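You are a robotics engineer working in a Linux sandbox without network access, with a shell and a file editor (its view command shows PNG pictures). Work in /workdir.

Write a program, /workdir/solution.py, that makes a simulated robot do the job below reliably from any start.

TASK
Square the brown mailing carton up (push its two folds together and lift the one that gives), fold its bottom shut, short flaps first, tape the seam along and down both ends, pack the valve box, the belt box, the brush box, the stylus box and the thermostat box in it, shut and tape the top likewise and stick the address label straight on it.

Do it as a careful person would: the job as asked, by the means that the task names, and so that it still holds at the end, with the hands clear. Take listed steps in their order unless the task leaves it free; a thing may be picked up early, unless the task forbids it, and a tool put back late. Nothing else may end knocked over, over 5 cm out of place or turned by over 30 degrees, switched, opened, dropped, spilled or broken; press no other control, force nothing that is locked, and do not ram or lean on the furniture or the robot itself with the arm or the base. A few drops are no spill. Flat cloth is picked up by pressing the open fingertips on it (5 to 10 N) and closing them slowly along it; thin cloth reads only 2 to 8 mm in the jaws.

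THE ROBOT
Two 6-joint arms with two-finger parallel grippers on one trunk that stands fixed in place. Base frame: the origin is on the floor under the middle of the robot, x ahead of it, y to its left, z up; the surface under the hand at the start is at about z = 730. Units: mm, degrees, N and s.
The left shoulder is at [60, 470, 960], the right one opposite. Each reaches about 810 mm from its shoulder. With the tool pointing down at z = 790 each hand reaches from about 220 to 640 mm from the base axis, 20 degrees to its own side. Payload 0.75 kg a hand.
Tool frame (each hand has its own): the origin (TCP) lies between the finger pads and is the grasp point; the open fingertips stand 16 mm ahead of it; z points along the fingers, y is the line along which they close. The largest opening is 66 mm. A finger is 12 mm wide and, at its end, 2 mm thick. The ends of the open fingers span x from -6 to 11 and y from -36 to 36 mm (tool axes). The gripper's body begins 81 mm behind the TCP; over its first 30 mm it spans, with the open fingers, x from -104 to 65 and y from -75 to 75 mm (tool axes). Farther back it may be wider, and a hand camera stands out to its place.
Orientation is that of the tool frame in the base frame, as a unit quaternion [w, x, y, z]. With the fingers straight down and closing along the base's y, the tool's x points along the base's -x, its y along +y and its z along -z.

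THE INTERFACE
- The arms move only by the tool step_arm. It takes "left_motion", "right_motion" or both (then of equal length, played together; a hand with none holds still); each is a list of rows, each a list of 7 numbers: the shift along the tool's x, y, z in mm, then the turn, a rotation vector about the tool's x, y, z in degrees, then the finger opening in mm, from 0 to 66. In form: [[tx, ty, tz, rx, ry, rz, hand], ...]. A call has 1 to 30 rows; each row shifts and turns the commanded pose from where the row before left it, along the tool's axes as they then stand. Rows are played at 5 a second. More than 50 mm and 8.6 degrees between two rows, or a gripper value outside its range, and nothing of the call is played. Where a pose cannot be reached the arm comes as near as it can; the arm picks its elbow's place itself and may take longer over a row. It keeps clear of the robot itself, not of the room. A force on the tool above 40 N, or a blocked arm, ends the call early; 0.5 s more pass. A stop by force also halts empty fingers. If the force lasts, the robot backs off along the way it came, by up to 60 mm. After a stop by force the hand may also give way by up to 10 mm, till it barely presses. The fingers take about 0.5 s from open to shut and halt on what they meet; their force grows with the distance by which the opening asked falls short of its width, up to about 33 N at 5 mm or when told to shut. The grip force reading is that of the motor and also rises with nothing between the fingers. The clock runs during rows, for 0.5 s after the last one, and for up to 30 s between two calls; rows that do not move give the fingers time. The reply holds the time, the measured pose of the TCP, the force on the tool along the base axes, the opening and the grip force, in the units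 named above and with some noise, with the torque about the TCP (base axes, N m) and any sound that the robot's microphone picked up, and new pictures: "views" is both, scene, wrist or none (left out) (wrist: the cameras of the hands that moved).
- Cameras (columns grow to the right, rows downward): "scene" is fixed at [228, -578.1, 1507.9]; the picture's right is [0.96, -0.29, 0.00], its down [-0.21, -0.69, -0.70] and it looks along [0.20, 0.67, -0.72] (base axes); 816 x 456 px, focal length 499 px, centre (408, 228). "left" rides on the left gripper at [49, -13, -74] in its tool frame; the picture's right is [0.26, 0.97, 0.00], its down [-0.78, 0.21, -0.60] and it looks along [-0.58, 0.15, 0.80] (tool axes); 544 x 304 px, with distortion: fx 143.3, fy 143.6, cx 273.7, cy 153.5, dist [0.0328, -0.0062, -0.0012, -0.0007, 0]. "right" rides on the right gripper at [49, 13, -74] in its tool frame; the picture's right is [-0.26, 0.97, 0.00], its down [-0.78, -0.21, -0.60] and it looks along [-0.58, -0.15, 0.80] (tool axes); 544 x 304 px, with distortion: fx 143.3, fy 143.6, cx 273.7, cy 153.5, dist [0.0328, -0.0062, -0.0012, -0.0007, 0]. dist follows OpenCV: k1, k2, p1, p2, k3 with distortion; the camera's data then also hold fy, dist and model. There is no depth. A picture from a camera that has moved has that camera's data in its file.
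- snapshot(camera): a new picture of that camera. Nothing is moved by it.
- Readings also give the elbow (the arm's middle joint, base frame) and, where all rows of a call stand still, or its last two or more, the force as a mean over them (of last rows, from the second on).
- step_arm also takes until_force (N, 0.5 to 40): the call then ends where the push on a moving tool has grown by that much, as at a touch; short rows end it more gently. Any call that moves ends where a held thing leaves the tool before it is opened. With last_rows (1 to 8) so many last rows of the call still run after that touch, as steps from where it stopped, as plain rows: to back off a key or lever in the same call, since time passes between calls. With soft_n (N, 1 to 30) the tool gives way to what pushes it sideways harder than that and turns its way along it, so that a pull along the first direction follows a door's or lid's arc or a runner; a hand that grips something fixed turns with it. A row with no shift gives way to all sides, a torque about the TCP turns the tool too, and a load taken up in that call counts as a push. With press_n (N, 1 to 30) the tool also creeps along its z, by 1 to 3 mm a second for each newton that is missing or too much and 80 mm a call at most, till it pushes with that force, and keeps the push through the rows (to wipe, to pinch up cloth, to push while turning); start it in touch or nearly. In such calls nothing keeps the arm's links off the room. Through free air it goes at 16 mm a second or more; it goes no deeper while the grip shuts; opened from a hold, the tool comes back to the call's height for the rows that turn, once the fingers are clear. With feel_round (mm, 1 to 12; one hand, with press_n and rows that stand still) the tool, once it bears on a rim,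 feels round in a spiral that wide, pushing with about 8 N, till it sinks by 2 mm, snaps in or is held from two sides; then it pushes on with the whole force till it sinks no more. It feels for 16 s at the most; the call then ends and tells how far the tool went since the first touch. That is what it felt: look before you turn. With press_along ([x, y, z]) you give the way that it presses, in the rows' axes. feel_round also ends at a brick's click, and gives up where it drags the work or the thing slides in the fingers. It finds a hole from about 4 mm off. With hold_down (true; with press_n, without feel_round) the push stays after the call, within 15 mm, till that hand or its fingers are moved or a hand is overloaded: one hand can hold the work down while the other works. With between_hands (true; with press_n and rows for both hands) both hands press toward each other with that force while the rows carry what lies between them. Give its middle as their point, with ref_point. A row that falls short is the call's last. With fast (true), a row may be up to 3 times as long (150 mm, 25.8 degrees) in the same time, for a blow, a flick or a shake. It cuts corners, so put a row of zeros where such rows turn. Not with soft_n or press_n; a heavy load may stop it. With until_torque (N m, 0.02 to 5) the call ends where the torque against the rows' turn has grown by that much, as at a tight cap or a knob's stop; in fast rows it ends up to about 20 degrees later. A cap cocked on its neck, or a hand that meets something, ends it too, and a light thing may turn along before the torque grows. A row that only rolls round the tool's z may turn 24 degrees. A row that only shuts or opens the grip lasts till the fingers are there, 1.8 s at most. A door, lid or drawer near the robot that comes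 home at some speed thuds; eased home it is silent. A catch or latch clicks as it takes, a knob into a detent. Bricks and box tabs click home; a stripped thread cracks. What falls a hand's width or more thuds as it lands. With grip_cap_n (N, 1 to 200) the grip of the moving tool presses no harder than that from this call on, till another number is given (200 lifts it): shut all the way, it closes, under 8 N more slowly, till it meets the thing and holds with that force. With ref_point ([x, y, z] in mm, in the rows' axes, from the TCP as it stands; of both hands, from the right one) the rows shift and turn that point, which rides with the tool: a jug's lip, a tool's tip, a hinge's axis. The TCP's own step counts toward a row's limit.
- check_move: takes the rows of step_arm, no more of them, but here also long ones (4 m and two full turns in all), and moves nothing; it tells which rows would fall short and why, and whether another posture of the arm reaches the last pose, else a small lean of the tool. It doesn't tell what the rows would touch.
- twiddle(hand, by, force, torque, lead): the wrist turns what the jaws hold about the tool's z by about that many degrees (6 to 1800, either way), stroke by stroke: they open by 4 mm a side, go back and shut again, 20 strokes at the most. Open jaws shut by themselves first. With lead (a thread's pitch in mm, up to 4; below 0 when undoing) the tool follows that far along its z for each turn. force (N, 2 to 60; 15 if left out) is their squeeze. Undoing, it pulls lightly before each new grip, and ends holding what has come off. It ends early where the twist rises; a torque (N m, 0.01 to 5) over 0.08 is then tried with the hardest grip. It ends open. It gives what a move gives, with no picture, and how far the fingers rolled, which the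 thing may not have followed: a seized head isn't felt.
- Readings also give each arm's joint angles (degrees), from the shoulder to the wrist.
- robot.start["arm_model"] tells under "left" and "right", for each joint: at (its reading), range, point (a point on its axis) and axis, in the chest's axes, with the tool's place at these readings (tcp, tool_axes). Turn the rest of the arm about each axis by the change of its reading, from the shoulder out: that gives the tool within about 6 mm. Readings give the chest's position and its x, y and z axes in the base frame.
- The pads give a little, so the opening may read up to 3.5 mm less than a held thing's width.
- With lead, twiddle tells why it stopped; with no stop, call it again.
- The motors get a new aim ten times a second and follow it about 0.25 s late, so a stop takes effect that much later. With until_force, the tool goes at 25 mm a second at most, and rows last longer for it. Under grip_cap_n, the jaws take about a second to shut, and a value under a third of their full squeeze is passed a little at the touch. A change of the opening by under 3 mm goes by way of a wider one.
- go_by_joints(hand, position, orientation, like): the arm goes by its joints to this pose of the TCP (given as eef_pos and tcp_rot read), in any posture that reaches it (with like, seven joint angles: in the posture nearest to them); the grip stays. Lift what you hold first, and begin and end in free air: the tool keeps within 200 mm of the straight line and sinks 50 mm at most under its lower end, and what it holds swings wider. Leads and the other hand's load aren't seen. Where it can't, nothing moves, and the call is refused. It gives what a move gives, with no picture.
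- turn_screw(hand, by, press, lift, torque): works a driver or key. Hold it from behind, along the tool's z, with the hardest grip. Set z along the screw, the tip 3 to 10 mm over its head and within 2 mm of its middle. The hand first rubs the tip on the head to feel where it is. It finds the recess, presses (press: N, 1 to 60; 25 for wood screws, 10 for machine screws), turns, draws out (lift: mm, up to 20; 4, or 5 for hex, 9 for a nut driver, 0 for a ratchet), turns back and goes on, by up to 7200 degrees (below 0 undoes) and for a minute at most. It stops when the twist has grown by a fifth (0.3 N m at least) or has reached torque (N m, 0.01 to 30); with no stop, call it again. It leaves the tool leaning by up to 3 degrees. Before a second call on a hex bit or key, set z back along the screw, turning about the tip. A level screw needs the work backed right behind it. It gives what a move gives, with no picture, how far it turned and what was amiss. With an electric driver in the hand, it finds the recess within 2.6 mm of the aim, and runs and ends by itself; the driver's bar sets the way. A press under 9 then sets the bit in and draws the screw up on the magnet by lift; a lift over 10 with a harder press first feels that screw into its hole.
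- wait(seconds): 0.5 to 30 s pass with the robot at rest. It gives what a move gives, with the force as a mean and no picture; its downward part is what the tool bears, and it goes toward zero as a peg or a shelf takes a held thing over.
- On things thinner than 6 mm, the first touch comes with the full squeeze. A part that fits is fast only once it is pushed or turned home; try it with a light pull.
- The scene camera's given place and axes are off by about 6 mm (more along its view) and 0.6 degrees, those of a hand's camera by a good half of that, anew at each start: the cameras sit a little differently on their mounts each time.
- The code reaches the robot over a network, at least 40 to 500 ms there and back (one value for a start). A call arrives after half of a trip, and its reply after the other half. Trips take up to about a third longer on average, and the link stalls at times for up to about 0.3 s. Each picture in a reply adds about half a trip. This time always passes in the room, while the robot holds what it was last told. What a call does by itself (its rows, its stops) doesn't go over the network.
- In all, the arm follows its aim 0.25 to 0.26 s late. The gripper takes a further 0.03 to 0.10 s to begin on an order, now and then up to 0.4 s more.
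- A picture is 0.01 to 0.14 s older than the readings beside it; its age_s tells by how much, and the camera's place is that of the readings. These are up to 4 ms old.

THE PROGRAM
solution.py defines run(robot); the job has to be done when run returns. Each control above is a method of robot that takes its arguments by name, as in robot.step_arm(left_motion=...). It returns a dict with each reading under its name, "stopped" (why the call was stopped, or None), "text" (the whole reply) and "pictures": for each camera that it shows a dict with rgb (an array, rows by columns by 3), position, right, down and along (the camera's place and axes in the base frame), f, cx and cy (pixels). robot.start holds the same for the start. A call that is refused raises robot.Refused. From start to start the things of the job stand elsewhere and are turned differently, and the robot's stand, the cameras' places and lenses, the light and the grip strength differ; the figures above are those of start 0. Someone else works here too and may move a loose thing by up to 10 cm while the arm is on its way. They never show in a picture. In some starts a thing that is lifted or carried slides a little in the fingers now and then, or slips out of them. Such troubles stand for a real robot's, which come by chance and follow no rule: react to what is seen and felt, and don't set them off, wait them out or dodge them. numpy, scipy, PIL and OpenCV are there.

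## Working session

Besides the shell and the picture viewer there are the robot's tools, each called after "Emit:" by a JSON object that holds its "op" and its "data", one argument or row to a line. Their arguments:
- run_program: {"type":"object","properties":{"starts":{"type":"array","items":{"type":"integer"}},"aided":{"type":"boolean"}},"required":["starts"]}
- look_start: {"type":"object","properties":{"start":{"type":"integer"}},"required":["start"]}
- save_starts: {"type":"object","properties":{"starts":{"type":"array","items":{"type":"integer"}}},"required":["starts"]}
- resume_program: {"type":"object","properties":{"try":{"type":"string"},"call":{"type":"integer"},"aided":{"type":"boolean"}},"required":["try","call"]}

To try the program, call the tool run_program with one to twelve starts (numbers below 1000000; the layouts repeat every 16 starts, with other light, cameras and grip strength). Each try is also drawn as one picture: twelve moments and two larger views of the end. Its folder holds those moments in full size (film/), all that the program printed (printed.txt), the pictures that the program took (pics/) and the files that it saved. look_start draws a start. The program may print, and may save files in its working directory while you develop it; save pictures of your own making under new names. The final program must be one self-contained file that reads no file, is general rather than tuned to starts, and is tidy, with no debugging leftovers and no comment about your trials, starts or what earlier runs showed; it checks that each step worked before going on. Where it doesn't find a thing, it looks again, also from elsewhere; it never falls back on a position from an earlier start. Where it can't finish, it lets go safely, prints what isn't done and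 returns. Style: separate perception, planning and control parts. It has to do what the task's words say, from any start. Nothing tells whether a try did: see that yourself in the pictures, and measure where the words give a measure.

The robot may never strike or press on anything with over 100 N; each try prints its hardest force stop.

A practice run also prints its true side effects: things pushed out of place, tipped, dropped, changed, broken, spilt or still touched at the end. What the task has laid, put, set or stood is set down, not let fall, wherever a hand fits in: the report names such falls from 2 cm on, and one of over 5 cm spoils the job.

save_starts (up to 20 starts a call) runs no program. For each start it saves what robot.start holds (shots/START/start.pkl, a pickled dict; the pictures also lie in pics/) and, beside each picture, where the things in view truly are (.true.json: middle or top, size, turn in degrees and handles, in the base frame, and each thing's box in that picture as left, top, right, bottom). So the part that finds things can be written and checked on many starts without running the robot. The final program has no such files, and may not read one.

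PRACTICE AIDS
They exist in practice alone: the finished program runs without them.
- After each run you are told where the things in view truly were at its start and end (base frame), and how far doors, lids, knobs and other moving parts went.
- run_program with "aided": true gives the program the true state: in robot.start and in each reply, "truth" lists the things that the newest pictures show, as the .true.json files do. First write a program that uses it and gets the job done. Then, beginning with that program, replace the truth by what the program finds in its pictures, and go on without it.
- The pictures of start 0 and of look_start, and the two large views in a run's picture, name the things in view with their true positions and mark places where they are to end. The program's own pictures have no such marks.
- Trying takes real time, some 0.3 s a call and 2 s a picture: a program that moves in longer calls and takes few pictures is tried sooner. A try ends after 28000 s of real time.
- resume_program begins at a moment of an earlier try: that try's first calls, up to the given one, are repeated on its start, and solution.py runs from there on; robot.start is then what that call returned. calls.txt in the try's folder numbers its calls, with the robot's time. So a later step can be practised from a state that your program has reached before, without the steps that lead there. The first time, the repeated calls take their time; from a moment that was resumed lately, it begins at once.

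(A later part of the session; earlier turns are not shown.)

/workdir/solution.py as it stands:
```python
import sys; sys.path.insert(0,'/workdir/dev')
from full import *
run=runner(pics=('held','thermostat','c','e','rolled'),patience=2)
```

```bash
cd /workdir; cat src/c1_vision.py; cat dev/full.py dev/exp.py; ls dev
```

```text
# ======================================================================================
# Perception, part 1: solid models of the things are fitted to their outlines in the pictures
# ======================================================================================

TABLE_Z = 730.0
TABLE_CHROMA = vec(-0.275, -0.09)
# Colours in the plane of (log red / green, log blue / green): hue, its leeway, least and greatest saturation.
PAINTS = {'table': (-162, 32, 0.13, 0.45), 'card': (-62, 30, 0.14, 0.52), 'red': (-5, 24, 0.4, 9), 'blue': (135, 30, 0.3, 9),
          'green': (-150, 28, 0.4, 9), 'yellow': (-85, 11, 0.4, 9), 'orange': (-58, 15, 0.55, 9)}
FINGER = np.array([(x, y, z) for z, xs, ys in ((17, (-6, 11), (0, 3)), (-30, (-12, 18), (0, 18)), (-45, (-12, 26), (0, 25)),
                                               (-78, (-20, 26), (0, 22))) for x in xs for y in ys], float)
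RIG_SPREAD = {'left': [4] * 6 + [0.35] * 3 + [3] * 3, 'right': [4] * 6 + [0.35] * 3 + [3] * 3, 'scene': [0.6] * 3 + [7] * 3}


def sample(image, pixels):
    """The image's values at an array of pixel places; zero outside it."""
    flat = pixels.reshape(-1, 2).astype(np.float32)
    padded = np.resize(flat, (-(-len(flat) // 1024), 1024, 2))
    values = cv2.remap(image, padded, None, cv2.INTER_LINEAR)
    return values.reshape(-1, *image.shape[2:])[:len(flat)].reshape(*pixels.shape[:-1], *image.shape[2:])


class View:
    """One picture and its camera. A `rig` corrects the joint readings and the camera's mount."""

    def __init__(self, camera, picture, reply):
        self.camera, self.cast, self.table = camera, np.zeros(2), None
        self.rgb = cv2.GaussianBlur(picture['rgb'].astype(np.float32), (0, 0), 0.7)
        self.focal, self.centre = vec(picture['f'], picture.get('fy', picture['f'])), vec(picture['cx'], picture['cy'])
        self.lens = picture.get('dist', np.zeros(5))
        self.mount = vec(*picture['position']), np.array([picture['right'], picture['down'], picture['along']]).T
        if camera in SIDE:
            self.q, self.opening = read_joints(reply, camera), reply[camera + '_grip_width']
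            tcp, R = forward(camera, self.q)
            self.mount = (self.mount[0] - tcp) @ R, R.T @ self.mount[1]
        self.adjust(np.zeros(12))

    def adjust(self, rig):
        """Sets the camera's pose, and masks the hand's own fingers."""
        self.pose, self.maps, self.clear = self.pose_with(rig), {}, np.ones(self.rgb.shape[:2], np.float32)
        if self.camera in SIDE:
            tcp, tool = forward(self.camera, self.q + rig[:6])
            for side in (1, -1):
                finger = tcp + ((FINGER + self.opening / 2 * Y) * (1, side, 1)) @ tool.T
                cv2.fillConvexPoly(self.clear, cv2.convexHull(self.project(finger).astype(np.int32)), 0)
            self.clear = cv2.erode(self.clear, np.ones((9, 9), np.uint8))

    def pose_with(self, rig):
        p, R = self.mount[0] + rig[-3:], rot(rig[-6:-3]) @ self.mount[1]
        if self.camera in SIDE:
            tcp, tool = forward(self.camera, self.q + rig[:6])
            return tcp + tool @ p, tool @ R
        return p, R

    def project(self, points, pose=None):
        p, R = pose or self.pose
        local = (points - p) @ R
        flat = local[..., :2] / np.maximum(local[..., 2:], 1e-3)
        x, y = np.moveaxis(np.clip(flat, -3, 3), -1, 0)
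        k1, k2, p1, p2 = self.lens[:4]
        r2 = np.minimum(x * x + y * y, 6)
        scale = 1 + k1 * r2 + k2 * r2 * r2 + 2 * p1 * y + 2 * p2 * x
        return np.stack([x * scale + p2 * r2, y * scale + p1 * r2], -1) * self.focal + self.centre

    def over_table(self, points):
        """Whether the green table lies behind these points; the wooden floor has the carton's own colour."""
        if self.table is None:
            return np.ones(len(points), bool)
        eye = self.pose[0]
        u, v, _ = self.table.local(eye + (points - eye) * (eye[2] - TABLE_Z) / np.maximum(eye[2] - points[:, 2:], 1)).T
        return (u > 8) & (u < 440) & (v < -8) & (v > -1160)

    def rays(self, pixels):
        """The directions in which these pixels look."""
        flat = bent = (pixels - self.centre) / self.focal
        for _ in range(4):
            r2 = np.minimum((flat ** 2).sum(-1, keepdims=True), 6)
            flat = bent / (1 + self.lens[0] * r2 + self.lens[1] * r2 * r2)
        return np.insert(flat, 2, 1, axis=-1) @ self.pose[1].T

    def chroma(self):
        level = np.log(self.rgb + 6)
        return level[..., [0, 2]] - level[..., [1]] - self.cast

    def paint(self, names):
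        """A map that is 1 where the picture has one of these colours, -1 where it has another and 0 where it can't tell."""
        if names not in self.maps:
            a, b = np.moveaxis(self.chroma(), 2, 0)
            depth, margins = np.hypot(a, b), []
            for name in names.split():
                if name == 'white':
                    margins.append(np.minimum(0.14 - depth, (self.rgb[..., 1] - 95) / 400))
                else:
                    hue, leeway, least, most = PAINTS[name]
                    aside = depth * np.radians(leeway - np.abs(wrap(bearing((a, b)) - hue)))
                    margins.append(np.minimum.reduce([depth - least, most - depth, aside]))
            self.maps[names] = (np.clip(np.max(margins, 0) / 0.05, -1, 1) * self.clear).astype(np.float32)
        return self.maps[names]


def colour_cast(views):
    """By how much one camera's pictures show the green table off its own colour."""
    chroma, centre = np.concatenate([view.chroma()[::3, ::3].reshape(-1, 2) for view in views]), TABLE_CHROMA
    for radius in (0.15, 0.1, 0.07, 0.07):
        centre = np.median(chroma[np.linalg.norm(chroma - centre, axis=1) < radius], axis=0)
    return centre - TABLE_CHROMA


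def block(us, vs, zs):
    return np.array([(u, v, z) for u in us for v in vs for z in zs], float)


def wedge(vs, *ends):
    """A plate whose height changes along u; each end is (u, lower z, upper z)."""
    return np.vstack([block([u], vs, zs) for u, *zs in ends])


def drum(u, v, radius, zs):
    return np.array([vec(u, v, z) + radius * heading(angle) for angle in range(0, 360, 15) for z in zs])


class Shape:
    """A thing as convex solids of one colour."""

    def __init__(self, paint, solids, step=8.0):
        self.paint, self.step = paint, step
        self.solids = [ConvexHull(s) for s in solids]
        self.low, self.high = np.vstack(solids).min(0), np.vstack(solids).max(0)

    def hides(self, eye, points):
        """Whether the rays from the eye through these points meet the thing."""
        met = np.zeros(len(points), bool)
        for hull in self.solids:
            slope, height = (points - eye) @ hull.equations[:, :3].T, hull.equations @ np.append(eye, 1)
            reach = -height / np.where(np.abs(slope) < 1e-9, 1e-9, slope)
            met |= np.where(slope < 0, reach, 0).max(1) < np.where(slope >= 0, reach, np.inf).min(1)
        return met

    def outline(self, eye, step):
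        """Points on the outline as seen from the eye, with the outward direction and the edge's own."""
        rows = []
        for hull in self.solids:
            facing = hull.equations @ np.append(eye, 1) > 0
            for face, corner in zip(*np.nonzero(facing[:, None] & ~facing[hull.neighbors])):
                a, b = hull.points[np.delete(hull.simplices[face], corner)]
                out = unit(cross(b - a, a - eye))
                out *= np.sign(out @ (a - hull.points.mean(0)))
                count = round(np.linalg.norm(b - a) / step)
                rows += [(a + (b - a) * (i + 0.5) / count, out, unit(b - a)) for i in range(count)]
        rows = np.array(rows).reshape(-1, 3, 3)
        return rows[~self.hides(eye, rows[:, 0] + 0.3 * rows[:, 1]) & ~self.hides(eye, rows[:, 0] + 4 * rows[:, 1])]


def search(views, shape, guess, reach, turn, step):
    """The place, on a grid about the guess, at which the shape's outline has its colour inside and not outside."""
    span = np.arange(-np.ceil(reach / step), np.ceil(reach / step) + 1) * step
    shifts = np.stack(np.meshgrid(span, span, [0.0]), -1).reshape(-1, 1, 3)
    radius = max(np.linalg.norm(hull.points[:, :2], axis=1).max() for hull in shape.solids)
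    best = (-np.inf, guess)
    for yaw in guess.yaw + np.linspace(-turn, turn, 2 * int(np.ceil(np.radians(turn) * radius / step / 1.5)) + 1):
        place, score = Place(guess.origin, yaw), np.zeros(len(shifts))
        for view in views:
            rows = shape.outline(place.local(view.pose[0]), max(2.5 * step, shape.step)) @ place.R.T
            if len(rows):
                inside, outside = (sample(view.paint(shape.paint), view.project(place.origin + rows[:, 0] + way * rows[:, 1] + shifts))
                                   for way in (-step, step))
                score += (np.minimum(inside, -outside) + 0.25 * (inside - outside)).sum(1)
        best = max(best, (score.max(), Place(place.origin + shifts[score.argmax(), 0], yaw)), key=lambda b: b[0])
    return best[1]


def edges(view, shape, place, window):
    """For the outline's points in view: the point, the pixel of the edge found near it, the normal, and whether one was."""
    rows = shape.outline(place.local(view.pose[0]), shape.step)
    points, out, along = np.moveaxis(rows @ place.R.T, 1, 0)
    pixels = view.project(place.origin + points)
    seen = sample(view.clear, pixels) > 0.99
    if not seen.any():
        return np.zeros((0, 3)), np.zeros((0, 2)), np.zeros((0, 2)), seen[seen]
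    points, out, along, pixels = place.origin + points[seen], out[seen], along[seen], pixels[seen]
    normals = (view.project(points + along) - pixels) @ np.array([[0, 1], [-1, 0]])
    normals /= np.linalg.norm(normals, axis=1, keepdims=True) + 1e-9
    normals *= np.sign(((view.project(points + out) - pixels) * normals).sum(1, keepdims=True))
    steps = np.arange(-window - 3, window + 3.1, 0.5)
    line = pixels[:, None] + steps[:, None] * normals[:, None]
    colour, paint = sample(view.rgb, line), sample(view.paint(shape.paint), line)
    slope = np.linalg.norm(colour[:, 2:] - colour[:, :-2], axis=2)[:, 4:-4]
    fits = np.minimum(paint[:, :-10], -paint[:, 10:])
    peak = (slope[:, 1:-1] >= slope[:, :-2]) & (slope[:, 1:-1] > slope[:, 2:])
    merit = peak * np.sqrt(slope[:, 1:-1]) * fits[:, 1:-1] / (1 + (steps[6:-6] / window) ** 2)
    row, k = np.arange(len(pixels)), merit.argmax(1) + 1
    before, top, after = slope[row, k - 1], slope[row, k], slope[row, k + 1]
    offset = steps[5:-5][k] + np.clip(0.25 * (before - after) / (before - 2 * top + after - 1e-6), -0.5, 0.5)
    return rows[seen, 0], pixels + offset[:, None] * normals, normals, (merit.max(1) > 0) & (fits[row, k] > 0.2)


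def fit(views, things, windows, rigs=None):
    """Moves the places in `things`, a dict of shape: place, onto the pictures' edges; and the cameras' rigs too if given."""
    shapes, cameras = list(things), list(rigs or ())
    ends = np.cumsum([3 * len(shapes)] + [len(rigs[camera]) for camera in cameras])
    spread = np.concatenate([[60, 60, 20] * len(shapes)] + [RIG_SPREAD[camera] for camera in cameras])
    for window in windows:
        normal, pull = np.diag(spread ** -2.0), np.zeros(len(spread))
        pull[ends[0]:] = -np.concatenate([[]] + [rigs[camera] for camera in cameras]) / spread[ends[0]:] ** 2
        for view in views:
            nudged = [view.pose_with(rigs[view.camera] + 0.01 * e) for e in np.eye(len(rigs[view.camera]))] if rigs else []
            for k, shape in enumerate(shapes):
                place = things[shape]
                local, pixels, normals, found = edges(view, shape, place, window)
                if not found.any():
                    continue
                arms, pixels, normals = local[found] @ place.R.T, pixels[found], normals[found]

                def miss(shift=0.0, pose=None):
                    return ((view.project(place.origin + arms + shift, pose) - pixels) * normals).sum(1)

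                now, slopes = miss(), np.zeros((len(arms), len(spread)))
                for j, shift in enumerate((X, Y, np.radians(np.cross(Z, arms)))):
                    slopes[:, 3 * k + j] = (miss(0.01 * shift) - now) / 0.01
                for j, pose in enumerate(nudged):
                    slopes[:, ends[cameras.index(view.camera)] + j] = (miss(pose=pose) - now) / 0.01
                weight = 0.2 / (1 + (4 * now / max(window, 3)) ** 2)
                normal += slopes.T @ (weight[:, None] * slopes)
                pull -= slopes.T @ (weight * now)
        step = np.linalg.solve(normal, pull)
        for k, shape in enumerate(shapes):
            things[shape] = Place(things[shape].origin + (*step[3 * k:3 * k + 2], 0), things[shape].yaw + step[3 * k + 2])
        for camera, start, end in zip(cameras, ends, ends[1:]):
            rigs[camera] += step[start:end]
        for view in views if rigs else ():
            view.pose = view.pose_with(rigs[view.camera])
    return np.sqrt(np.diag(np.linalg.inv(normal)))


def agreement(views, shape, place, window=2):
    """The share of the outline in view that lies on an edge of the right colour, and how many points do."""
    hits = total = 0
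    for view in views:
        local, _, _, found = edges(view, shape, place, window)
        hits += found.sum()
        total += (found | view.over_table(place.origin + local @ place.R.T)).sum()
    return hits / max(total, 1), hits


def moulded(views, paint, make, place, form, spreads):
    """Fits a jointed thing's silhouette to the area that has its colour. `make(**form)` gives its solids, and `spreads` says
    how far each of the form's angles may be from the expected one. Gives the place and the form that fit best."""
    evidence = []
    for view in views:
        colour = view.paint(paint)[::2, ::2]
        pixels = 2 * np.indices(colour.shape)[::-1].reshape(2, -1).T
        telling = view.over_table(view.pose[0] + 100 * view.rays(pixels)).reshape(colour.shape)
        evidence.append(np.where(telling, colour, np.minimum(colour, 0)))

    def unpack(x):
        return Place(place.origin + (*x[:2], 0), place.yaw + x[2]), {**form, **{k: form[k] + d for k, d in zip(spreads, x[3:])}}

    def score(x):
        at, angles = unpack(x)
        solids = [at.origin + (solid[:, None] + solid).reshape(-1, 3) / 2 @ at.R.T for solid in make(**angles)]
        total = -12 * np.abs(x[3:] / list(spreads.values())).sum()
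        for view, colour in zip(views, evidence):
            mask = np.zeros(colour.shape, np.uint8)
            for solid in solids:
                cv2.fillConvexPoly(mask, cv2.convexHull((8 * view.project(solid)).astype(np.int32)), 1, shift=4)
            total += colour[cv2.erode(mask, np.ones((2, 2), np.uint8)) > 0].sum()
        return total

    x = np.zeros(3 + len(spreads))
    best, axes = score(x), np.diag([12, 12, 6, *(spread / 3 for spread in spreads.values())])
    for scale, leaps in (1, (1, -1, 2, -2, 3, -3)), (0.5, (1, -1)), (0.5, (1, -1, 3, -3, 5, -5)), (0.25, (1, -1)), (0.12, (1, -1)):
        for axis in [*axes, axes[2] + 6 * np.eye(len(x))[3], *axes[:4]]:
            tried = [x + scale * leap * axis for leap in leaps]
            best, x = max([(best, x)] + [(score(t), t) for t in tried], key=lambda option: option[0])
    return unpack(x)
"""Runs the job with logging, overlays and checkpoints."""
import sys; sys.path.insert(0,'/workdir/dev')
from data import *
import exp, io, time
SH={'FLAT':FLAT,'TABLE':TABLE,'BOARD':BOARD,'LABEL':LABEL,'GUN':GUN,**BOX_SHAPES}; SN={id(v):k for k,v in SH.items()}
fmt=lambda p:'none' if p is None else f'({p.origin[0]:.0f},{p.origin[1]:.0f},{p.yaw:.1f})'
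class P(pickle.Pickler):
    def persistent_id(s,o): return SN.get(id(o)) or ('robot' if isinstance(o,Tap) else None)
class U(pickle.Unpickler):
    def persistent_load(s,k): return SH.get(k) or s.tap
    def find_class(s,m,n): return getattr(exp,n) if m=='exp' else super().find_class(m,n)
TAP=[None]
def angles():
    d={t['name'][21:].replace(' flap','').replace(' bottom','B').replace(' top','T').replace(' wall','W').replace('left','l').replace('right','r').replace('front','f').replace('back','b'):round(t['now']) for t in TAP[0].now if 'now' in t}
    return ' '.join(f'{k}={d[k]}' for k in sorted(d,key=lambda k:k[::-1]))
def true_of(shape):
    T=TAP[0].truth; n=SN.get(id(shape))
    try:
        if n=='FLAT': return flat_truth(T)
        if n: t=T[{'LABEL':'address label','GUN':'red tape gun'}.get(n,n+' box')]; return Place(t['centre'],t['yaw'])
        t=T['brown mailing carton']; c=V(*t['centre'])
        if c[2]>750: c+=heading(t['yaw']+90)*(81.5 if c[2]>830 else -81.5)
        return Place(c,t['yaw'])
    except KeyError: return None
def true_carton(T):
    n='brown mailing carton'; g=lambda k:T.get(n+' '+k,{}).get('now',np.nan); t=T[n]; c=V(*t['centre']); lw=g('left wall')
    if c[2]<750: return Place(V(*(c+80*cos_sin(lw)[0]*heading(t['yaw']))[:2],730),t['yaw']),dict(skew=90-lw)
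    head=c[2]>830; s=1 if head else -1; c=c+81.5*heading(t['yaw']+s*lw); k='bottom' if head else 'top'
    return Place(V(*c[:2],730),t['yaw']),dict(skew=s*(90-lw),left=g(f'left {k} flap'),right=g(f'right {k} flap'),near=g(f"{'front' if head else 'back'} {k} flap"),far=g(f"{'back' if head else 'front'} {k} flap"))
def overlay(views,things):
    ims=[cv2.resize(draw(v,things),(544,304),interpolation=cv2.INTER_AREA) for v in views]; cv2.imwrite(f'o{TAP[0].n:03d}.jpg',np.hstack(ims))
_match=Eyes.match
def match(views,shape,guess,*a):
    r=_match(views,shape,guess,*a)
    if len(views)<6:
        if id(shape) in SN: print(f'  {TAP[0].n} see {SN[id(shape)]} {fmt(r[0])} {r[1]:.2f} {r[2]} guess {fmt(guess)} true {fmt(true_of(shape))}')
        overlay(views,{shape:r[0]})
    return r
Eyes.match=staticmethod(match)
_carton=Eyes.carton
def carton(s,views,form,guess,*a):
    r=_carton(s,views,form,guess,*a)
    if form:
        try: p,tf=true_carton(TAP[0].truth); t=f'true {fmt(p)} '+' '.join(f'{v:.0f}' for v in tf.values())
        except Exception: t=''
        if r: sh=carton_shape(r[1]); overlay(views,{sh:r[0]}); print(f'  {TAP[0].n} carton {fmt(r[0])}',*[round(r[1][k]) for k in SPREADS if k in form],'%.2f %d'%agreement(views,sh,r[0]),'guess',fmt(guess),t)
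        else: print(f'  {TAP[0].n} carton NOT FOUND',t)
    return r
Eyes.carton=carton
_shoot=Eyes.shoot
def shoot(s,*c):
    vs=_shoot(s,*c)
    for v in vs: v.raw=v.rgb.astype(np.uint8)
    return vs
Eyes.shoot=shoot
PICS=set()
def mark(s,name):
    b=s.body; o=[]
    if name in PICS: r=b.robot.snapshot(camera='scene'); cv2.imwrite(f'v{b.robot.n:03d}_scene{name}.png',r['pictures']['scene']['rgb'][...,::-1]); o=[angles()]
    if name=='gun':
        if s.body.arms['right'].q[3]==0: b.robot.snapshot(camera='right')
        return
    if len(name)<15:
        for h in SIDE: a=b.aim(h); w=b.where(h,a.at); o+=[h[0],'dp',(w.p-a.p).round(),'F',b.force(h).round(),b.width(h)]
    print(' ',b.robot.n,'--',name,*o)
Moves.mark=mark
_taped=Eyes.taped
def taped(views,rim):
    r=_taped(views,rim); print('   taped %.2f'%r); return r
Eyes.taped=staticmethod(taped)
class Stop(Exception): pass
def runner(state=None,until=None,pics=(),extra=None,hook=None,patience=99):
    def run(robot):
        tap=TAP[0]=Tap(robot); PICS.update(pics); out=sys.stdout; sys.stdout=open('dev.txt','w',buffering=1); first=0; seen=set(); count=[0]
        st=state(robot) if callable(state) else state
        if st:
            u=U(open(glob.glob(f'/workdir/runs/{st[0]}*/ck_{st[1]}.pkl')[0],'rb')); u.tap=tap; job,tap.n,first=u.load()
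        else: job=Job(tap)
        def begin(m,k,name):
            if until is not None and k>=until: raise Stop()
            print(f'STEP {k} {name} call {tap.n} t={job.body.reply["clock"]:.0f}')
            r=job.body.reply; job.body.reply={k:v for k,v in r.items() if k!='pictures'}; job.views=[]
            P(open(f'ck_{k}.pkl' if k not in seen else f'ck_{k}_{tap.n}.pkl','wb')).dump((job,tap.n,k)); seen.add(k)
            if hook: hook(job,k)
        Moves.begin=begin
        def let_go(m):
            e=sys.exc_info(); print('   at',[f'{f.name}:{f.lineno}' for f in traceback.extract_tb(e[2])[1:]],'call',tap.n); print('trouble',tap.n,str(e[1])[:90],file=out)
            tap.snapshot(camera='scene'); print('  ',angles()); count[0]+=1
            if count[0]>patience: raise Stop()
            return _let_go(m)
        Moves.let_go=let_go
        try:
            if extra: extra(job)
            else: print('UNDONE',len(job.run(first)),file=out)
            print('END',tap.n,job.body.reply['clock'])
        except Stop: print('STOPPED',tap.n)
        except Exception as e:
            print('FAILED',repr(e),[f'{f.name}:{f.lineno}' for f in traceback.extract_tb(e.__traceback__)[1:]]); print('FAILED',repr(e),file=out)
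        finally: pickle.dump(tap.log,open('log.pkl','wb')); sys.stdout=out
    return run
_let_go=Moves.let_go
"""Development harness: loads the parts in src/ and adds logging, checkpoints and truth printing."""
import glob, pickle, copy, os, traceback
for _f in sorted(glob.glob('/workdir/src/*.py')): exec(compile(open(_f).read(),_f,'exec'))
np.set_printoptions(precision=1, suppress=True, linewidth=200)
V=vec
CAL={0:{'left':V(1.1,.3,-.8,-2.6,1.9,-.2, 0,-.2,0,-.1,-1.1,2.2),'right':V(.4,.7,-.7,-.6,.4,-1.1, 0,.4,0,.7,.6,-1.4)},
     3:{'left':V(2.2,-.2,-.2,-5.1,1.2,-1.5, .2,.2,0,-3.5,2.3,1.2),'right':V(-1,.1,-.2,2.8,1.5,-.2, .2,0,0,-.6,.2,-2.4)}}
class Tap:
    """Counts and logs the calls."""
    def __init__(s,robot,n=0): s.robot=robot; s.n=n; s.start=robot.start; s.Refused=robot.Refused; s.log=[dict(robot.start,n=n)]; s.truth={}; s.see(robot.start)
    def see(s,r):
        s.now=r.get('truth',[])
        for t in s.now: s.truth[t['name']]=t
    def __getattr__(s,k):
        f=getattr(s.robot,k)
        def g(**kw):
            r=f(**kw); s.n+=1; s.log.append(dict(r,n=s.n,call=k,kw=kw)); s.see(r); return r
        return g
class Dev(Body):
    def __init__(s,robot,cal=None,state=None):
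        Body.__init__(s,Tap(robot))
        if state:
            d=pickle.load(open(glob.glob(f'/workdir/runs/{state[0]}*/ck_{state[1]}.pkl')[0],'rb'))
            s.arms,s.robot.n,s.reply,s.mem=d['arms'],d['n'],d['reply'],d['mem']
        else:
            s.mem={}
            for h in SIDE:
                if cal is not None: s.arms[h].offset=CAL[cal][h][:6]
                s.anchor(h)
    def ck(s,name):
        pickle.dump(dict(arms=s.arms,n=s.robot.n,reply={k:v for k,v in s.reply.items() if k!='pictures'},mem=s.mem),open(f'ck_{name}.pkl','wb')); print('checkpoint',name,'call',s.robot.n)
    def pic(s,c,name=''):
        r=s.robot.snapshot(camera=c); cv2.imwrite(f'v{s.robot.n:03d}_{c}{name}.png',r['pictures'][c]['rgb'][...,::-1]); return r
    def show(s,*hands,tag=''):
        o=[]
        for h in hands:
            a=s.aim(h); w=s.where(h,a.at); o+=[h[0],'p',w.p,'dp',w.p-a.p,'dR',rotvec(w.R@a.R.T).round(),'F',s.force(h).round(),'w',s.width(h)]
        print(s.robot.n,tag,*o)
    def thing(s,name):
        for k,t in s.robot.truth.items():
            if k.endswith(name): return t
    def angles(s):
        d={t['name'][21:].replace(' flap','').replace(' bottom','B').replace(' top','T').replace(' wall','W'):round(t['now'],1) for t in s.robot.now if 'now' in t}
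        c=[t for t in s.robot.now if t['name'].endswith('carton')]
        print('    ',' '.join(f'{k}={d[k]:g}' for k in sorted(d,key=lambda k:k[::-1])))
def experiment(cal=None,state=None):
    def deco(f):
        def run(robot):
            b=Dev(robot,cal,state)
            try: f(b)
            except Trouble as e: print('TROUBLE',e); print(''.join(traceback.format_tb(e.__traceback__)[1:2])); b.pic('scene')
            finally: pickle.dump(b.robot.log,open('log.pkl','wb'))
        return run
    return deco
HAND=np.array([(x,y,z) for x in(-15,15) for y in(-75,0,75) for z in(-81,-111)]+[(x,y,z) for x in(-104,-60) for y in(-21,21) for z in(-92,-128)]+[(65,y,z) for y in(-25,25) for z in(-66,-111)]+[(x,y,z) for x,y in((40,0),(-40,0),(0,40),(0,-40)) for z in(-140,-200,-235)],float)
def boxdist(P,lo,hi):
    d=np.maximum(lo-P,P-hi); return np.where(d.max(1)>0,np.linalg.norm(np.maximum(d,0),axis=1),d.max(1)).min()
class Dry(Dev):
    """Kinematics only: prints the joint angles and clearances of each move."""
    feeder=V(559,-280,0); quiet=False
    def __init__(s,state=None):
        if state: d=pickle.load(open(glob.glob(f'/workdir/runs/{state[0]}*/ck_{state[1]}.pkl')[0],'rb')); s.arms,s.mem,s.reply=d['arms'],d['mem'],d['reply']
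        else:
            s.arms={h:Arm(h) for h in SIDE}; s.mem={}
            for h,a in s.arms.items(): a.q=PARK[h]; a.aim=Way(*forward(h,a.q))
        s.robot=s; s.n=0; s.t=0; s.sounds=[]
    def play(s,steps,still=0,**o):
        n=max(map(len,steps.values())); s.t+=n/5+.7; pts={}
        for h,a in s.arms.items():
            Q=[q for q,_ in steps.get(h,[(a.q,0)])]; Q+=Q[-1:]*(n-len(Q)); pts[h]=np.array([p+HAND@R.T for p,R in (forward(h,q) for q in Q)])
        gap=min(np.linalg.norm(l[:,None]-r[None],axis=2).min() for l,r in zip(pts['left'],pts['right']))
        fr=[f for f in traceback.extract_stack() if f.filename.endswith(('d_job.py','solution.py')) and f.name not in('both','enter','approach','park')][-1]
        for h,st in steps.items():
            a=s.arms[h]; Q=np.array([a.q]+[q for q,_ in st]); a.q,a.aim=st[-1]; P=pts[h].reshape(-1,3)
            c=dict(table=P[:,2].min()-730,slab=boxdist(P,V(-400,-700,0),V(170,700,833)),feeder=boxdist(P,s.feeder+V(-60,-62,0),s.feeder+V(85,62,805)),hands=gap)
            w=[f'{k}={v:.0f}' for k,v in c.items() if v<(20 if k!='hands' else 33)]
            if Q[:,2].min()<50: w+=[f'q3={Q[:,2].min():.0f}']
            if np.abs(Q[:,4]).min()<12 and traceback.extract_stack()[-2].name!='swing': w+=['q5~0']
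            if np.abs(Q[:,[3,5]]).max()>165: w+=['limit']
            if np.abs(np.diff(Q,axis=0)).max()>14: w+=[f'step={np.abs(np.diff(Q,axis=0)).max():.0f}']
            if w or not s.quiet: print(fr.name[:12],fr.lineno,h[0],len(st),a.q.round(),*w)
    def joints(s,h): return s.arms[h].q
    def wait(s,seconds): s.t+=seconds
    def pic(s,*a): pass
    def ck(s,*a): pass
    def show(s,*a,**k): pass
    def angles(s): pass
    def thing(s,n): pass
_experiment=experiment
def experiment(cal=None,state=None):
    def deco(f):
        if f.__module__=='__main__': f(Dry(state))
        return _experiment(cal,state)(f)
    return deco
def gunpose(b,C,G):
    t=b.thing('gun'); d=G.T@(V(*t['handles'][0])-V(*t['centre'])); c=G.T@(V(*t['centre'])-C)
    L=np.degrees(np.arctan2(-d[0],d[2]))-10.6; co,s=cos_sin(L)
    heard=[l for r in b.robot.log[getattr(b,'_h',0):] for l in r.get('text','').split('\n') if l.startswith('heard')]
    b._h=len(b.robot.log); print('     gun roller',V(c[0]+141*s-48*co,c[1]-1.5*d[1],c[2]-141*co-48*s),'lean',round(L,1),heard)
Dev.gunpose=gunpose; Dry.gunpose=lambda *a:None
def true_place(b,z,guess):
    if isinstance(b,Dry): return Place(V(*guess[:2],z),guess[2])
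    b.pic('scene'); t=b.thing('carton'); c=V(*t['centre']); c+=heading(t['yaw']+90)*(81.5 if c[2]>830 else -81.5); print('   carton',c[:2],t['yaw'],end=''); b.angles()
    return Place(V(*c[:2],z),t['yaw'])
def job(b):
    j=Moves(b); j.__dict__.update(b.mem)
    def mark(name): print('--',name); b.pic('scene',name); b.angles(); b.show('left','right')
    j.mark=mark; return j
def save(j,name):
    j.body.mem={k:v for k,v in j.__dict__.items() if k not in('body','eyes','mark')}; j.body.ck(name)
at=lambda p,z:Place(V(p[0],p[1],z),p[2])
Dry.quiet=True
Dry.snapshot=lambda *a,**k:None
__pycache__
cal_005_start0.pkl
cal_005_start3.pkl
calls.py
data.py
dry.py
dry2.py
dry3.py
dur.py
edgefit.py
exp.py
full.py
gunhand.py
gunlog.py
jl.py
lg.py
lib.py
off.py
pics.py
rel.py
rig0.pkl
rig1.pkl
rig10.pkl
rig11.pkl
rig12.pkl
rig13.pkl
rig14.pkl
rig15.pkl
rig2.pkl
rig3.pkl
rig4.pkl
rig5.pkl
rig6.pkl
rig7.pkl
rig8.pkl
rig9.pkl
s_gun.py
s_tape.py
st.pkl
st4.pkl
sub.py
t_base.py
t_box.py
t_buckle.py
t_cal.py
t_cal2.py
t_design.py
t_det.py
t_free.py
t_geo.py
t_gunik.py
t_gunmass.py
t_id.py
t_kdiff.py
t_leaf.py
t_mould.py
t_press.py
t_r.py
t_room.py
t_seg.py
t_stiff.py
t_stiff2.py
t_stiff3.py
t_stiff4.py
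t_stiff5.py
t_survey.py
t_table.py
t_things.py
t_worlds.py
t_wr.py
tails.py
unfold.py
x_tape1.py
```

```bash
cd /workdir; cat dev/calls.py dev/jl.py dev/rel.py dev/pics.py dev/sub.py dev/data.py; ls runs | tail -12; cat runs/064_start4*/dev.txt | head -60
```

```text
"""calls.py RUNGLOB from to [thing]: per-call truth"""
import sys; sys.path.insert(0,'/workdir/dev')
from full import *
L=pickle.load(open(glob.glob(f'/workdir/runs/{sys.argv[1]}/log.pkl')[0],'rb')); T={}
a,b=map(int,sys.argv[2:4]); extra=sys.argv[4:]
for r in L:
    now={t['name']:t for t in r.get('truth',[])}; T.update(now)
    if a<=r['n']<=b and r.get('call') not in('snapshot','wait'):
        kw=r.get('kw',{}); o=[r['n'],''.join(k[0] for k in kw if k.endswith('motion'))+str(max([len(v) for k,v in kw.items() if k.endswith('motion')]+[0]))]
        try:
            p,f=true_carton({**T}); o+=[fmt(p)+('' if 'brown mailing carton' in now else '?'),'z%.0f'%T['brown mailing carton']['centre'][2],*[f'{v:.0f}' for v in f.values()]]
        except Exception as e: pass
        for h in SIDE:
            if h+'_motion' in kw: o+=[h[0],V(*r[h+'_eef_pos']).round().astype(int),V(*r[h+'_force']).round().astype(int),r[h+'_grip_width']]
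        for e in extra:
            o+=[(t['centre'],t['yaw']) for n,t in now.items() if e in n]
        print(*o,r.get('heard',''),r.get('stopped') or '')
"""jl.py RUN from to: measured joints vs commanded pose error"""
from rel import *
run,a,b=sys.argv[1],*map(int,sys.argv[2:4])
L=pickle.load(open(glob.glob(f'/workdir/runs/{run}/log.pkl')[0],'rb')); cmd={}
for r in L:
    kw=r.get('kw',{}); o=[]
    if r.get('call')=='go_by_joints':
        w,x,y,z=kw['orientation']; cmd[kw['hand']]=(V(*kw['position']),Rotation.from_quat([x,y,z,w]).as_matrix())
    for h in SIDE:
      if r.get('call')=='step_arm' and h+'_motion' in kw and h in cmd:
        p,R=cmd[h]
        for row in kw[h+'_motion']: p=p+R@row[:3]; R=R@rot(row[3:6])
        cmd[h]=p,R; pm,Rm=read_pose(r,h)
        o+=[h[0],len(kw[h+'_motion']),read_joints(r,h).round().astype(int),'err',(pm-p).round().astype(int),round(np.linalg.norm(rotvec(Rm.T@R)))]
        if r.get('stopped'): cmd[h]=pm,Rm
    if o and a<=r['n']<=b: print(r['n'],*o,[l[:150] for l in r['text'].split('\n') if any(k in l for k in('short','near as','could','clear'))])
"""rel.py RUN ck n..: measured hand poses in the true carton frame"""
import sys; sys.path.insert(0,'/workdir/dev')
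from full import *
def load(run,ck):
    u=U(open(glob.glob(f'/workdir/runs/{run}/ck_{ck}.pkl')[0],'rb')); u.tap=None; return u.load()[0]
if __name__=='__main__':
  run,ck,*ns=sys.argv[1:]; job=load(run,ck); L=pickle.load(open(glob.glob(f'/workdir/runs/{run}/log.pkl')[0],'rb')); T={}
  for r in L:
    now={t['name']:t for t in r.get('truth',[])}; T.update(now)
    if str(r['n']) in ns and 'left_eef_pos' in r:
        p,f=true_carton(T); rim=p.shifted(0,0,182 if T['brown mailing carton']['centre'][2]>830 else 103)
        print(r['n'],fmt(p),{k:round(v) for k,v in f.items()},'believed',fmt(job.carton))
        for h in SIDE:
            q=read_joints(r,h)+job.body.arms[h].offset; tcp,R=forward(h,q); Rl=rim.R.T@R
            print('  ',h,'tip',rim.local(tcp+R@FINGERTIP),'z',(Rl[:,2]*100).round(),'x',(Rl[:,0]*100).round(),'F',rim.R.T@V(*r[h+'_force']),'M',(rim.R.T@V(*r[h+'_moment'])*100).round(),'q',q.round())
"""pics.py scale cols RUN:n[,n..] ... : raw pictures from logs; n may carry a crop x0,y0,x1,y1 after @"""
import sys,glob,pickle,cv2,numpy as np
s=float(sys.argv[1]); cols=int(sys.argv[2]); ims=[]
for a in sys.argv[3:]:
    a,*crop=a.split('@'); run,ns=a.split(':'); L={r['n']:r for r in pickle.load(open(glob.glob(f'/workdir/runs/{run}/log.pkl')[0],'rb'))}
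    for n in map(int,ns.split(',')):
        for c,p in L[n].get('pictures',{}).items():
            i=p['rgb'][...,::-1]
            if crop: x0,y0,x1,y1=map(int,crop[0].split(',')); i=i[y0:y1,x0:x1]
            i=cv2.resize(i,None,fx=s,fy=s,interpolation=cv2.INTER_CUBIC if s>1 else cv2.INTER_AREA); cv2.putText(i,f'{run[-7:]} {n} {c}',(2,12),0,.45,(0,255,255),1); ims.append(i)
h=max(i.shape[0] for i in ims); w=max(i.shape[1] for i in ims); ims=[np.pad(i,((0,h-i.shape[0]),(0,w-i.shape[1]),(0,0))) for i in ims]
while len(ims)%cols: ims.append(ims[0]*0)
cv2.imwrite('/workdir/viz/m.png',np.vstack([np.hstack(ims[i:i+cols]) for i in range(0,len(ims),cols)]))
def sub(p,*pairs):
    p='/workdir/src/'+p if '/' not in p else p; s=open(p).read()
    for a,b in pairs:
        assert s.count(a)==1,(p,a,s.count(a)); s=s.replace(a,b)
    open(p,'w').write(s)
import sys; sys.path.insert(0,'/workdir/dev')
from exp import *
def load(run):
    L=pickle.load(open(glob.glob(f'/workdir/runs/{run}/log.pkl')[0],'rb')); views=[]; T={}; last=None
    for r in L:
        if 'left_eef_pos' in r: last=r
        for t in r.get('truth',[]): T.setdefault(t['name'],t)
        for c,p in r.get('pictures',{}).items():
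            v=View(c,p,last); v.n=r['n']; v.raw=p['rgb']; v.truth={t['name']:t for t in r.get('truth',[])}; views.append(v)
    for c in RIG_SPREAD:
        vs=[v for v in views if v.camera==c]
        if vs:
            k=colour_cast(vs[:8])
            for v in vs: v.cast=k
    return views,T
def flat_truth(T):
    d=V(*T['brown mailing carton back wall']['pivot']); t=T.get('brown mailing carton') or T['brown mailing carton inside']
    return Place(V(*(d-190*heading(t['yaw']))[:2],730),t['yaw'])
def draw(v,things,window=2,scale=1):
    im=v.raw[...,::-1].copy(); im[(v.clear==0)]//=2; im[(v.clear==0),0]+=40
    im=cv2.resize(im,None,fx=scale,fy=scale,interpolation=cv2.INTER_CUBIC)
    for s,p in things.items():
        l,px,n,f=edges(v,s,p,window)
        for u,ok in zip(v.project(p.origin+l@p.R.T),f): cv2.circle(im,tuple(int(round(x)) for x in (u+.5)*scale-.5),1,(255,255,0) if ok else (0,0,255),-1)
    return im
def sheet(ims,cols=3,scale=1,out='/workdir/viz/m.png'):
    h,w=ims[0].shape[:2]; ims=[cv2.resize(i,(int(w*scale),int(h*scale)),interpolation=cv2.INTER_AREA) for i in ims]
    while len(ims)%cols: ims.append(ims[0]*0)
    cv2.imwrite(out,np.vstack([np.hstack(ims[i:i+cols]) for i in range(0,len(ims),cols)]))
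062_start4
062_start7
062_start9
063_start0
064_start1
064_start11
064_start12
064_start15
064_start2
064_start4
064_start7
064_start9
STEP 0 find the things call 0 t=0
STEP 1 square the carton up call 35 t=58
  39 see FLAT (349,-34,-97.3) 0.98 207 guess (348,-33,-96.9) true (350,-37,-97.0)
  43 see FLAT (348,-35,-96.8) 0.96 71 guess (349,-34,-97.3) true (350,-37,-97.0)
  52 see FLAT (362,-123,-92.3) 0.89 211 guess (361,-130,-92.7) true (364,-126,-93.0)
  57 see FLAT (362,-125,-91.0) 0.81 116 guess (362,-123,-92.3) true (364,-126,-93.0)
  58 -- felt 1.0 l dp [-2.  5.  2.] F [-9. 13. 16.] 60.8 r dp [-3. -1.  0.] F [-4. -2. 13.] 60.7
  62 -- touch l dp [-1.  4.  2.] F [-8. 11. 16.] 59.9 r dp [ 4. -0.  2.] F [-4. -2.  3.] 60.2
  63 -- lift l dp [-2. -3.  2.] F [-1.  7.  6.] 59.9 r dp [-6. 29.  8.] F [ 2.  1. -5.] 60.2
  66 -- up l dp [-2. -0.  3.] F [-2.  2. 16.] 60.4 r dp [-2. -1. -1.] F [-4. -5.  1.] 60.2
  69 -- bent l dp [-1.  1.  1.] F [ 0. -1. -3.] 59.9 r dp [ 0. -1. -1.] F [-4. -6.  1.] 60.2
  75 carton NOT FOUND true (363,-122,-92.0) 88
  75 see FLAT (360,-119,-91.7) 0.92 227 guess (362,-123,-92.3) true (361,-122,-92.0)
  79 carton NOT FOUND true (363,-122,-92.0) 88
  79 see FLAT (361,-118,-92.4) 0.98 174 guess (362,-123,-92.3) true (361,-122,-92.0)
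  83 carton (360,-121,-91.3) 88 0.78 225 guess (366,-13,-92.3) true (363,-122,-92.0) 88
Trouble with "square the carton up": the carton has not stayed square
   at ['square:133'] call 83
   bB=0 fB=0 lB=0 bT=0 fT=0 lT=0 bW=178 lW=2
STEP 1 square the carton up call 90 t=136
Trouble with "square the carton up": stopped in row 13 (right hand): the force on the tool passed its limit at 47 N (the readings are from after the stop); the commanded pose is now the measured one
   at ['square:131', 'square_up:147', 'move:187', 'play:171'] call 92
   bB=0 fB=0 lB=0 bT=0 lT=0 bW=178 lW=2
STEP 1 square the carton up call 107 t=160
  111 carton NOT FOUND true (366,-118,-92.0) 88
  111 carton (364,-115,-91.8) 87 0.89 221 guess (360,-121,-91.3) true (366,-118,-92.0) 88
Trouble with "square the carton up": stopped in row 13 (right hand): the force on the tool passed its limit at 50 N (the readings are from after the stop); the commanded pose is now the measured one
   at ['square:131', 'square_up:147', 'move:187', 'play:171'] call 113
   bB=0 fB=0 lB=0 bT=0 lT=0 bW=178 lW=2
STOPPED 114
```

```bash
cd /workdir; for s in 1 2 4 7 9 11 12 15; do echo == $s; grep -E -- '-- (felt|touch|lift|up)' runs/064_start$s/dev.txt | head -4; done; cd dev; python3 calls.py 064_start4 53 70; python3 calls.py 064_start2 35 62;  grep -B3 -A12 -n "Trouble" ../runs/064_start2/dev.txt | head -50
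```

```text
== 1
  60 -- felt 0.5 l dp [-0.  4.  0.] F [-8.  7.  7.] 59.8 r dp [-2. -0. -0.] F [-6. -2.  8.] 59.4
  62 -- touch l dp [-0.  4.  0.] F [-7.  5.  6.] 59.4 r dp [2. 1. 1.] F [-5. -2.  4.] 60.1
  63 -- lift l dp [1. 3. 0.] F [4. 8. 8.] 59.8 r dp [1. 9. 4.] F [  2. -18.  -4.] 60.1
  66 -- up l dp [4. 9. 2.] F [-1.  7.  7.] 59.1 r dp [ 4. -9.  5.] F [-10. -17.  12.] 60.8
== 2
  72 -- felt 0.7 l dp [2. 5. 1.] F [-8. 14. 20.] 60.9 r dp [-3. -2. -0.] F [-8. -4. 13.] 59.4
  74 -- touch l dp [2. 5. 1.] F [-10.  14.  21.] 60.8 r dp [ 0.  1. -0.] F [-3. -2.  3.] 60.2
  75 -- lift l dp [5. 3. 2.] F [-5. 16. 14.] 60.3 r dp [-1. 13.  5.] F [  2. -10.  -4.] 60.2
  78 -- up l dp [7. 7. 3.] F [-3. 13. 20.] 61.0 r dp [-0. -5.  4.] F [ -8. -15.  12.] 60.9
== 4
  58 -- felt 1.0 l dp [-2.  5.  2.] F [-9. 13. 16.] 60.8 r dp [-3. -1.  0.] F [-4. -2. 13.] 60.7
  62 -- touch l dp [-1.  4.  2.] F [-8. 11. 16.] 59.9 r dp [ 4. -0.  2.] F [-4. -2.  3.] 60.2
  63 -- lift l dp [-2. -3.  2.] F [-1.  7.  6.] 59.9 r dp [-6. 29.  8.] F [ 2.  1. -5.] 60.2
  66 -- up l dp [-2. -0.  3.] F [-2.  2. 16.] 60.4 r dp [-2. -1. -1.] F [-4. -5.  1.] 60.2
== 7
  60 -- felt 0.7 l dp [-0.  3.  2.] F [-9. 11. 16.] 59.1 r dp [-1. -1. -0.] F [-2.  0.  6.] 60.0
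  63 -- touch l dp [0. 3. 2.] F [-10.  11.  17.] 58.8 r dp [3. 2. 3.] F [-4. -2.  3.] 60.1
  64 -- lift l dp [2. 3. 1.] F [-2. 14. 12.] 60.6 r dp [ 1. 12.  6.] F [  3. -16.  -3.] 60.1
  67 -- up l dp [3. 7. 3.] F [-3.  8. 14.] 59.4 r dp [ 3. -7.  4.] F [ -9. -14.   9.] 60.6
== 9
  59 -- felt 0.7 l dp [-1.  5.  1.] F [-11.  12.  18.] 58.4 r dp [-1. -0. -0.] F [-4. -1.  4.] 59.9
  61 -- touch l dp [-1.  5.  2.] F [-11.  12.  16.] 58.2 r dp [0. 1. 2.] F [-4. -3.  2.] 59.9
  62 -- lift l dp [3. 4. 1.] F [-3. 15. 11.] 59.8 r dp [ 1. 12.  6.] F [  3. -11.  -4.] 59.9
  65 -- up l dp [7. 7. 3.] F [-2. 10. 12.] 59.3 r dp [ 0. -8.  4.] F [-12. -22.  16.] 60.4
== 11
  58 -- felt 0.1 l dp [1. 6. 1.] F [-10.  13.  18.] 58.6 r dp [-3. -1. -1.] F [-5. -2. 10.] 58.5
  62 -- touch l dp [1. 6. 1.] F [-11.  12.  19.] 58.3 r dp [3. 1. 2.] F [-5. -3.  2.] 59.8
  63 -- lift l dp [3. 4. 1.] F [-6. 16. 13.] 60.0 r dp [ 2. 12.  6.] F [  5. -14.  -5.] 59.8
  66 -- up l dp [7. 9. 2.] F [-4. 12. 16.] 59.5 r dp [ 4. -7.  4.] F [-12. -19.  14.] 60.7
== 12
  58 -- felt 0.4 l dp [0. 5. 1.] F [-8. 11. 15.] 58.8 r dp [ 0.  0. -1.] F [-6. -8. 18.] 61.1
  62 -- touch l dp [1. 5. 1.] F [-9. 11. 15.] 58.1 r dp [ 0. -1. -0.] F [-3. -2.  2.] 60.1
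  63 -- lift l dp [3. 3. 1.] F [-2. 12. 10.] 59.6 r dp [ 0. 14.  6.] F [ 3. -7. -5.] 60.1
  66 -- up l dp [4. 7. 2.] F [-1.  7. 13.] 59.6 r dp [ 1. -7.  3.] F [-10. -18.  14.] 61.0
== 15
  59 -- felt 0.1 l dp [0. 2. 2.] F [-8. 10. 17.] 58.5 r dp [-2. -1. -1.] F [-2. -3.  6.] 60.1
  61 -- touch l dp [0. 2. 2.] F [-8. 11. 18.] 58.7 r dp [0. 1. 1.] F [-4. -4.  2.] 60.0
  62 -- lift l dp [4. 0. 2.] F [-2. 11. 12.] 60.0 r dp [-3. 12.  5.] F [  3. -12.  -5.] 60.0
  65 -- up l dp [5. 4. 4.] F [-2. 12. 15.] 59.5 r dp [-1. -5.  4.] F [ -9. -19.  13.] 60.6
53 lr9 (363,-127,-93.0) z732 88 l [371  80 916] [-5  6  0] 60.2 r [ 347 -354  906] [-6  0  0] 60.5  
54 lr5 (363,-127,-93.0) z732 88 l [372  78 767] [1 0 2] 60.2 r [ 348 -346  760] [1 0 3] 60.5  
55 lr1 (363,-127,-93.0) z732 88 l [371  80 765] [ 2 -1  2] 60.2 r [ 345 -343  760] [ 5  0 -4] 60.5  
58 lr5 (363,-127,-93.0) z732 88 l [368  76 748] [-9 13 16] 60.8 r [ 342 -343  745] [-4 -2 13] 60.7  
59 r1 (363,-127,-93.0) z732 88 r [ 341 -341  745] [ 0 -2 -5] 60.2  
60 r1 (363,-127,-93.0) z732 88 r [ 344 -340  747] [-3  0 -3] 60.2  
61 r1 (363,-127,-93.0) z732 88 r [ 346 -341  747] [-1  0 -3] 60.2  
62 r4 (363,-127,-93.0) z732 88 r [ 350 -322  749] [-4 -2  3] 60.2  
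63 lr8 (363,-121,-92.0) z732 88 l [367  69 749] [-1  7  6] 59.9 r [ 341 -292  768] [ 2  1 -5] 60.2  
64 lr30 (363,-122,-92.0) z732 88 l [364  80 746] [ 0  0 13] 60.7 r [ 354 -177  898] [-5 -4  0] 60.2  
65 lr4 (363,-122,-92.0) z732 88 l [363  82 744] [-1  2 15] 60.4 r [ 355 -149  900] [-5 -4  0] 60.2  
66 r1 (363,-122,-92.0) z732 88 r [ 354 -142  894] [-4 -5  1] 60.2  
67 l9 (363,-122,-92.0) z732 88 l [373 178 964] [-1  0 -5] 59.9  
68 r17 (363,-122,-92.0) z732 88 r [366 -35 842] [-5 -8  1] 60.2  
70 r23 (363,-122,-92.0) z732 88 r [ 352 -225  885] [ 6  4 -2] 60.2  
35 0 (323,-96,-93.0) z732 88  
36 lr10 (323,-96,-93.0) z732 88 l [ 245  119 1010] [ 2 -1  4] 0.1 r [ 211 -288 1013] [2 2 2] 0.0  
40 lr6 (323,-96,-93.0) z732 88 l [327  40 898] [-6  6  0] 0.1 r [ 314 -171  890] [-5 -2  0] 0.0  
41 lr4 (323,-96,-93.0) z732 88 l [328  40 786] [ 1 -2  4] 0.1 r [ 311 -174  777] [1 1 3] 0.0  
42 l1 (323,-96,-93.0) z732 88 l [328  39 781] [-4  4  3] 0.1  
45 lr4 (323,-96,-93.0) z732 88 l [330  38 760] [-7 10 19] 0.1 r [ 310 -175  757] [-11 -14  30] 0.0  
46 lr5 (332,-92,-93.0) z732 88 l [340  42 761] [ 4 -2  1] 0.1 r [ 316 -171  758] [5 4 0] 0.1  stopped in row 3 (right hand): the force on the tool passed its limit at 40 N (the readings are from after the stop); the commanded pose is now the measured one
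48 l1 (330,-93,-94.0) z734 88 l [338  39 786] [ 5 -6 -4] 0.1  
49 l3 (330,-93,-94.0) z734 88 l [336  40 835] [ 0  1 -5] 0.1  
50 l3 (330,-93,-94.0) z734 88 l [335  41 886] [ 0  1 -4] 0.1  
51 l3 (330,-93,-94.0) z734 88 l [334  41 936] [ 0  1 -4] 0.1  
52 l3 (330,-93,-94.0) z734 88 l [332  42 985] [ 0  1 -5] 0.1  
53 l3 (331,-93,-94.0) z734 88 l [ 332   42 1036] [ 1  2 -4] 0.1  
54 0 (331,-93,-94.0) z734 88  
55 r1 (331,-93,-94.0) z732 88 r [ 315 -176  780] [ 3  4 -4] 0.0  
56 r3 (331,-93,-94.0) z732 88 r [ 318 -175  832] [ 0  0 -4] 0.0  
57 r3 (331,-93,-94.0) z732 88 r [ 318 -175  882] [-1  0 -4] 0.0  
58 r3 (331,-93,-94.0) z732 88 r [ 319 -176  934] [ 0  1 -4] 0.0  
59 r3 (331,-93,-94.0) z732 88 r [ 319 -176  983] [ 0  0 -4] 0.0  
60 r3 (331,-93,-94.0) z732 88 r [ 320 -175 1033] [ 0  0 -3] 0.0  
61 0 (331,-93,-94.0) z732 88  
62 lr6 (331,-93,-94.0) z732 88 l [ 279  136 1010] [ 5 -4  1] 0.1 r [ 238 -257 1011] [3 2 1] 0.0  
2-STEP 1 square the carton up call 35 t=58
3-  39 see FLAT (315,-95,-93.1) 0.94 220 guess (316,-95,-93.3) true (322,-96,-93.0)
4-  44 see FLAT (317,-95,-93.0) 0.93 86 guess (315,-95,-93.1) true (322,-96,-93.0)
5:Trouble with "square the carton up": stopped in row 3 (right hand): the force on the tool passed its limit at 40 N (the readings are from after the stop); the commanded pose is now the measured one
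6-   at ['square:125', 'clear_flat:119', 'slide_flat:123', 'both:92', 'move:187', 'play:171'] call 46
7-   bB=0 fB=0 lB=0 bT=0 fT=0 lT=0 bW=178 lW=2
8-STEP 1 square the carton up call 61 t=85
9-  65 see FLAT (324,-91,-94.6) 0.93 206 guess (356,-67,-103.3) true (331,-93,-94.0)
10-  71 see FLAT (325,-94,-93.8) 0.94 136 guess (324,-92,-94.1) true (331,-93,-94.0)
11-  72 -- felt 0.7 l dp [2. 5. 1.] F [-8. 14. 20.] 60.9 r dp [-3. -2. -0.] F [-8. -4. 13.] 59.4
12-  74 -- touch l dp [2. 5. 1.] F [-10.  14.  21.] 60.8 r dp [ 0.  1. -0.] F [-3. -2.  3.] 60.2
13-  75 -- lift l dp [5. 3. 2.] F [-5. 16. 14.] 60.3 r dp [-1. 13.  5.] F [  2. -10.  -4.] 60.2
14-  78 -- up l dp [7. 7. 3.] F [-3. 13. 20.] 61.0 r dp [-0. -5.  4.] F [ -8. -15.  12.] 60.9
15-  81 -- bent l dp [ 3.  4. -1.] F [ 1. -1. -3.] 60.0 r dp [ 1. -1.  4.] F [-3. -8.  7.] 60.3
16-  87 carton (335,24,-92.3) -2 0.97 198 guess (332,18,-94.1) true (342,21,-93.0) -1
17-STEP 2 stand it on its top flaps call 87 t=133
--
31-  149 carton (339,34,-72.5) 3 36 51 0.78 136 guess (385,-38,-56.2) true (344,31,-72.0) 2 95 93 53 51
32-  164 carton (339,32,-71.4) 2 32 51 0.79 155 guess (385,-38,-56.2) true (344,31,-72.0) 2 95 93 53 51
33-  179 carton (339,31,-71.4) 1 40 51 0.79 155 guess (385,-38,-56.2) true (344,31,-72.0) 2 95 93 53 51
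34:Trouble with "tape the bottom": the carton does not come to its place
35-   at ['tape:178', 'bring:154'] call 179
36-   bB=51 fB=53 lB=95 rB=93 bT=-1 lT=0 bW=92 lW=88 rW=88
37-STEP 6 tape the bottom call 182 t=320
38-  196 carton (387,-38,-54.4) 1 51 58 0.91 260 guess (385,-38,-56.2) true (394,-41,-54.0) 2 95 93 53 51
39-  200 -- held bB=90 fB=90 lB=95 rB=93 lT=0 bW=92 lW=88 rW=88 l dp [ 1. -2.  0.] F [ 4. -5. 17.] 65.0 r dp [-0.  0. -4.] F [3. 2. 2.] 0.1
40-  203 carton (387,-39,-55.9) 1 90 60 0.79 125 guess (387,-38,-54.4) true (395,-40,-54.0) 2 95 93 90 90
41-  206 see GUN (358,-432,4.0) 0.77 70 guess (367,-430,3.7) true (374,-430,4.0)
42-  211 see GUN (364,-430,4.3) 0.82 73 guess (358,-432,4.0) true (374,-430,4.0)
43-  224 -- (126, -51, -8, -8) 102 -2 -46 [0. 0. 0.] 23.4 None [ 9.9  0.4 -7.4]
44-  225 -- (126, -26, -8, -8) 99 -3 -25 [0.  1.2 0. ] 23.6 rip [  3.3  -3.9 -11.5]
45-  226 -- (126, -7, -8, -8) 97 1 -5 [0.  2.8 0. ] 23.7 rip [  4.6  -4.9 -10.2]
46-  227 -- (126, 22, -8, -1.5) 114 1 21 [0.  2.4 0. ] 22.2 None [ 2.  -0.4 -8.3]
--
65-   taped 0.00
66-  269 carton (389,-38,-55.2) 2 90 90 0.99 176 guess (387,-38,-54.4) true (397,-38,-54.0) 2 95 93 90 90
67-   taped 0.00
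68:Trouble with "tape the bottom": the tape does not cover the seam and its ends
69-   at ['tape:191'] call 269
70-   bB=90 fB=90 lB=95 rB=93 bW=92 lW=88 rW=88
71-STOPPED 270
```

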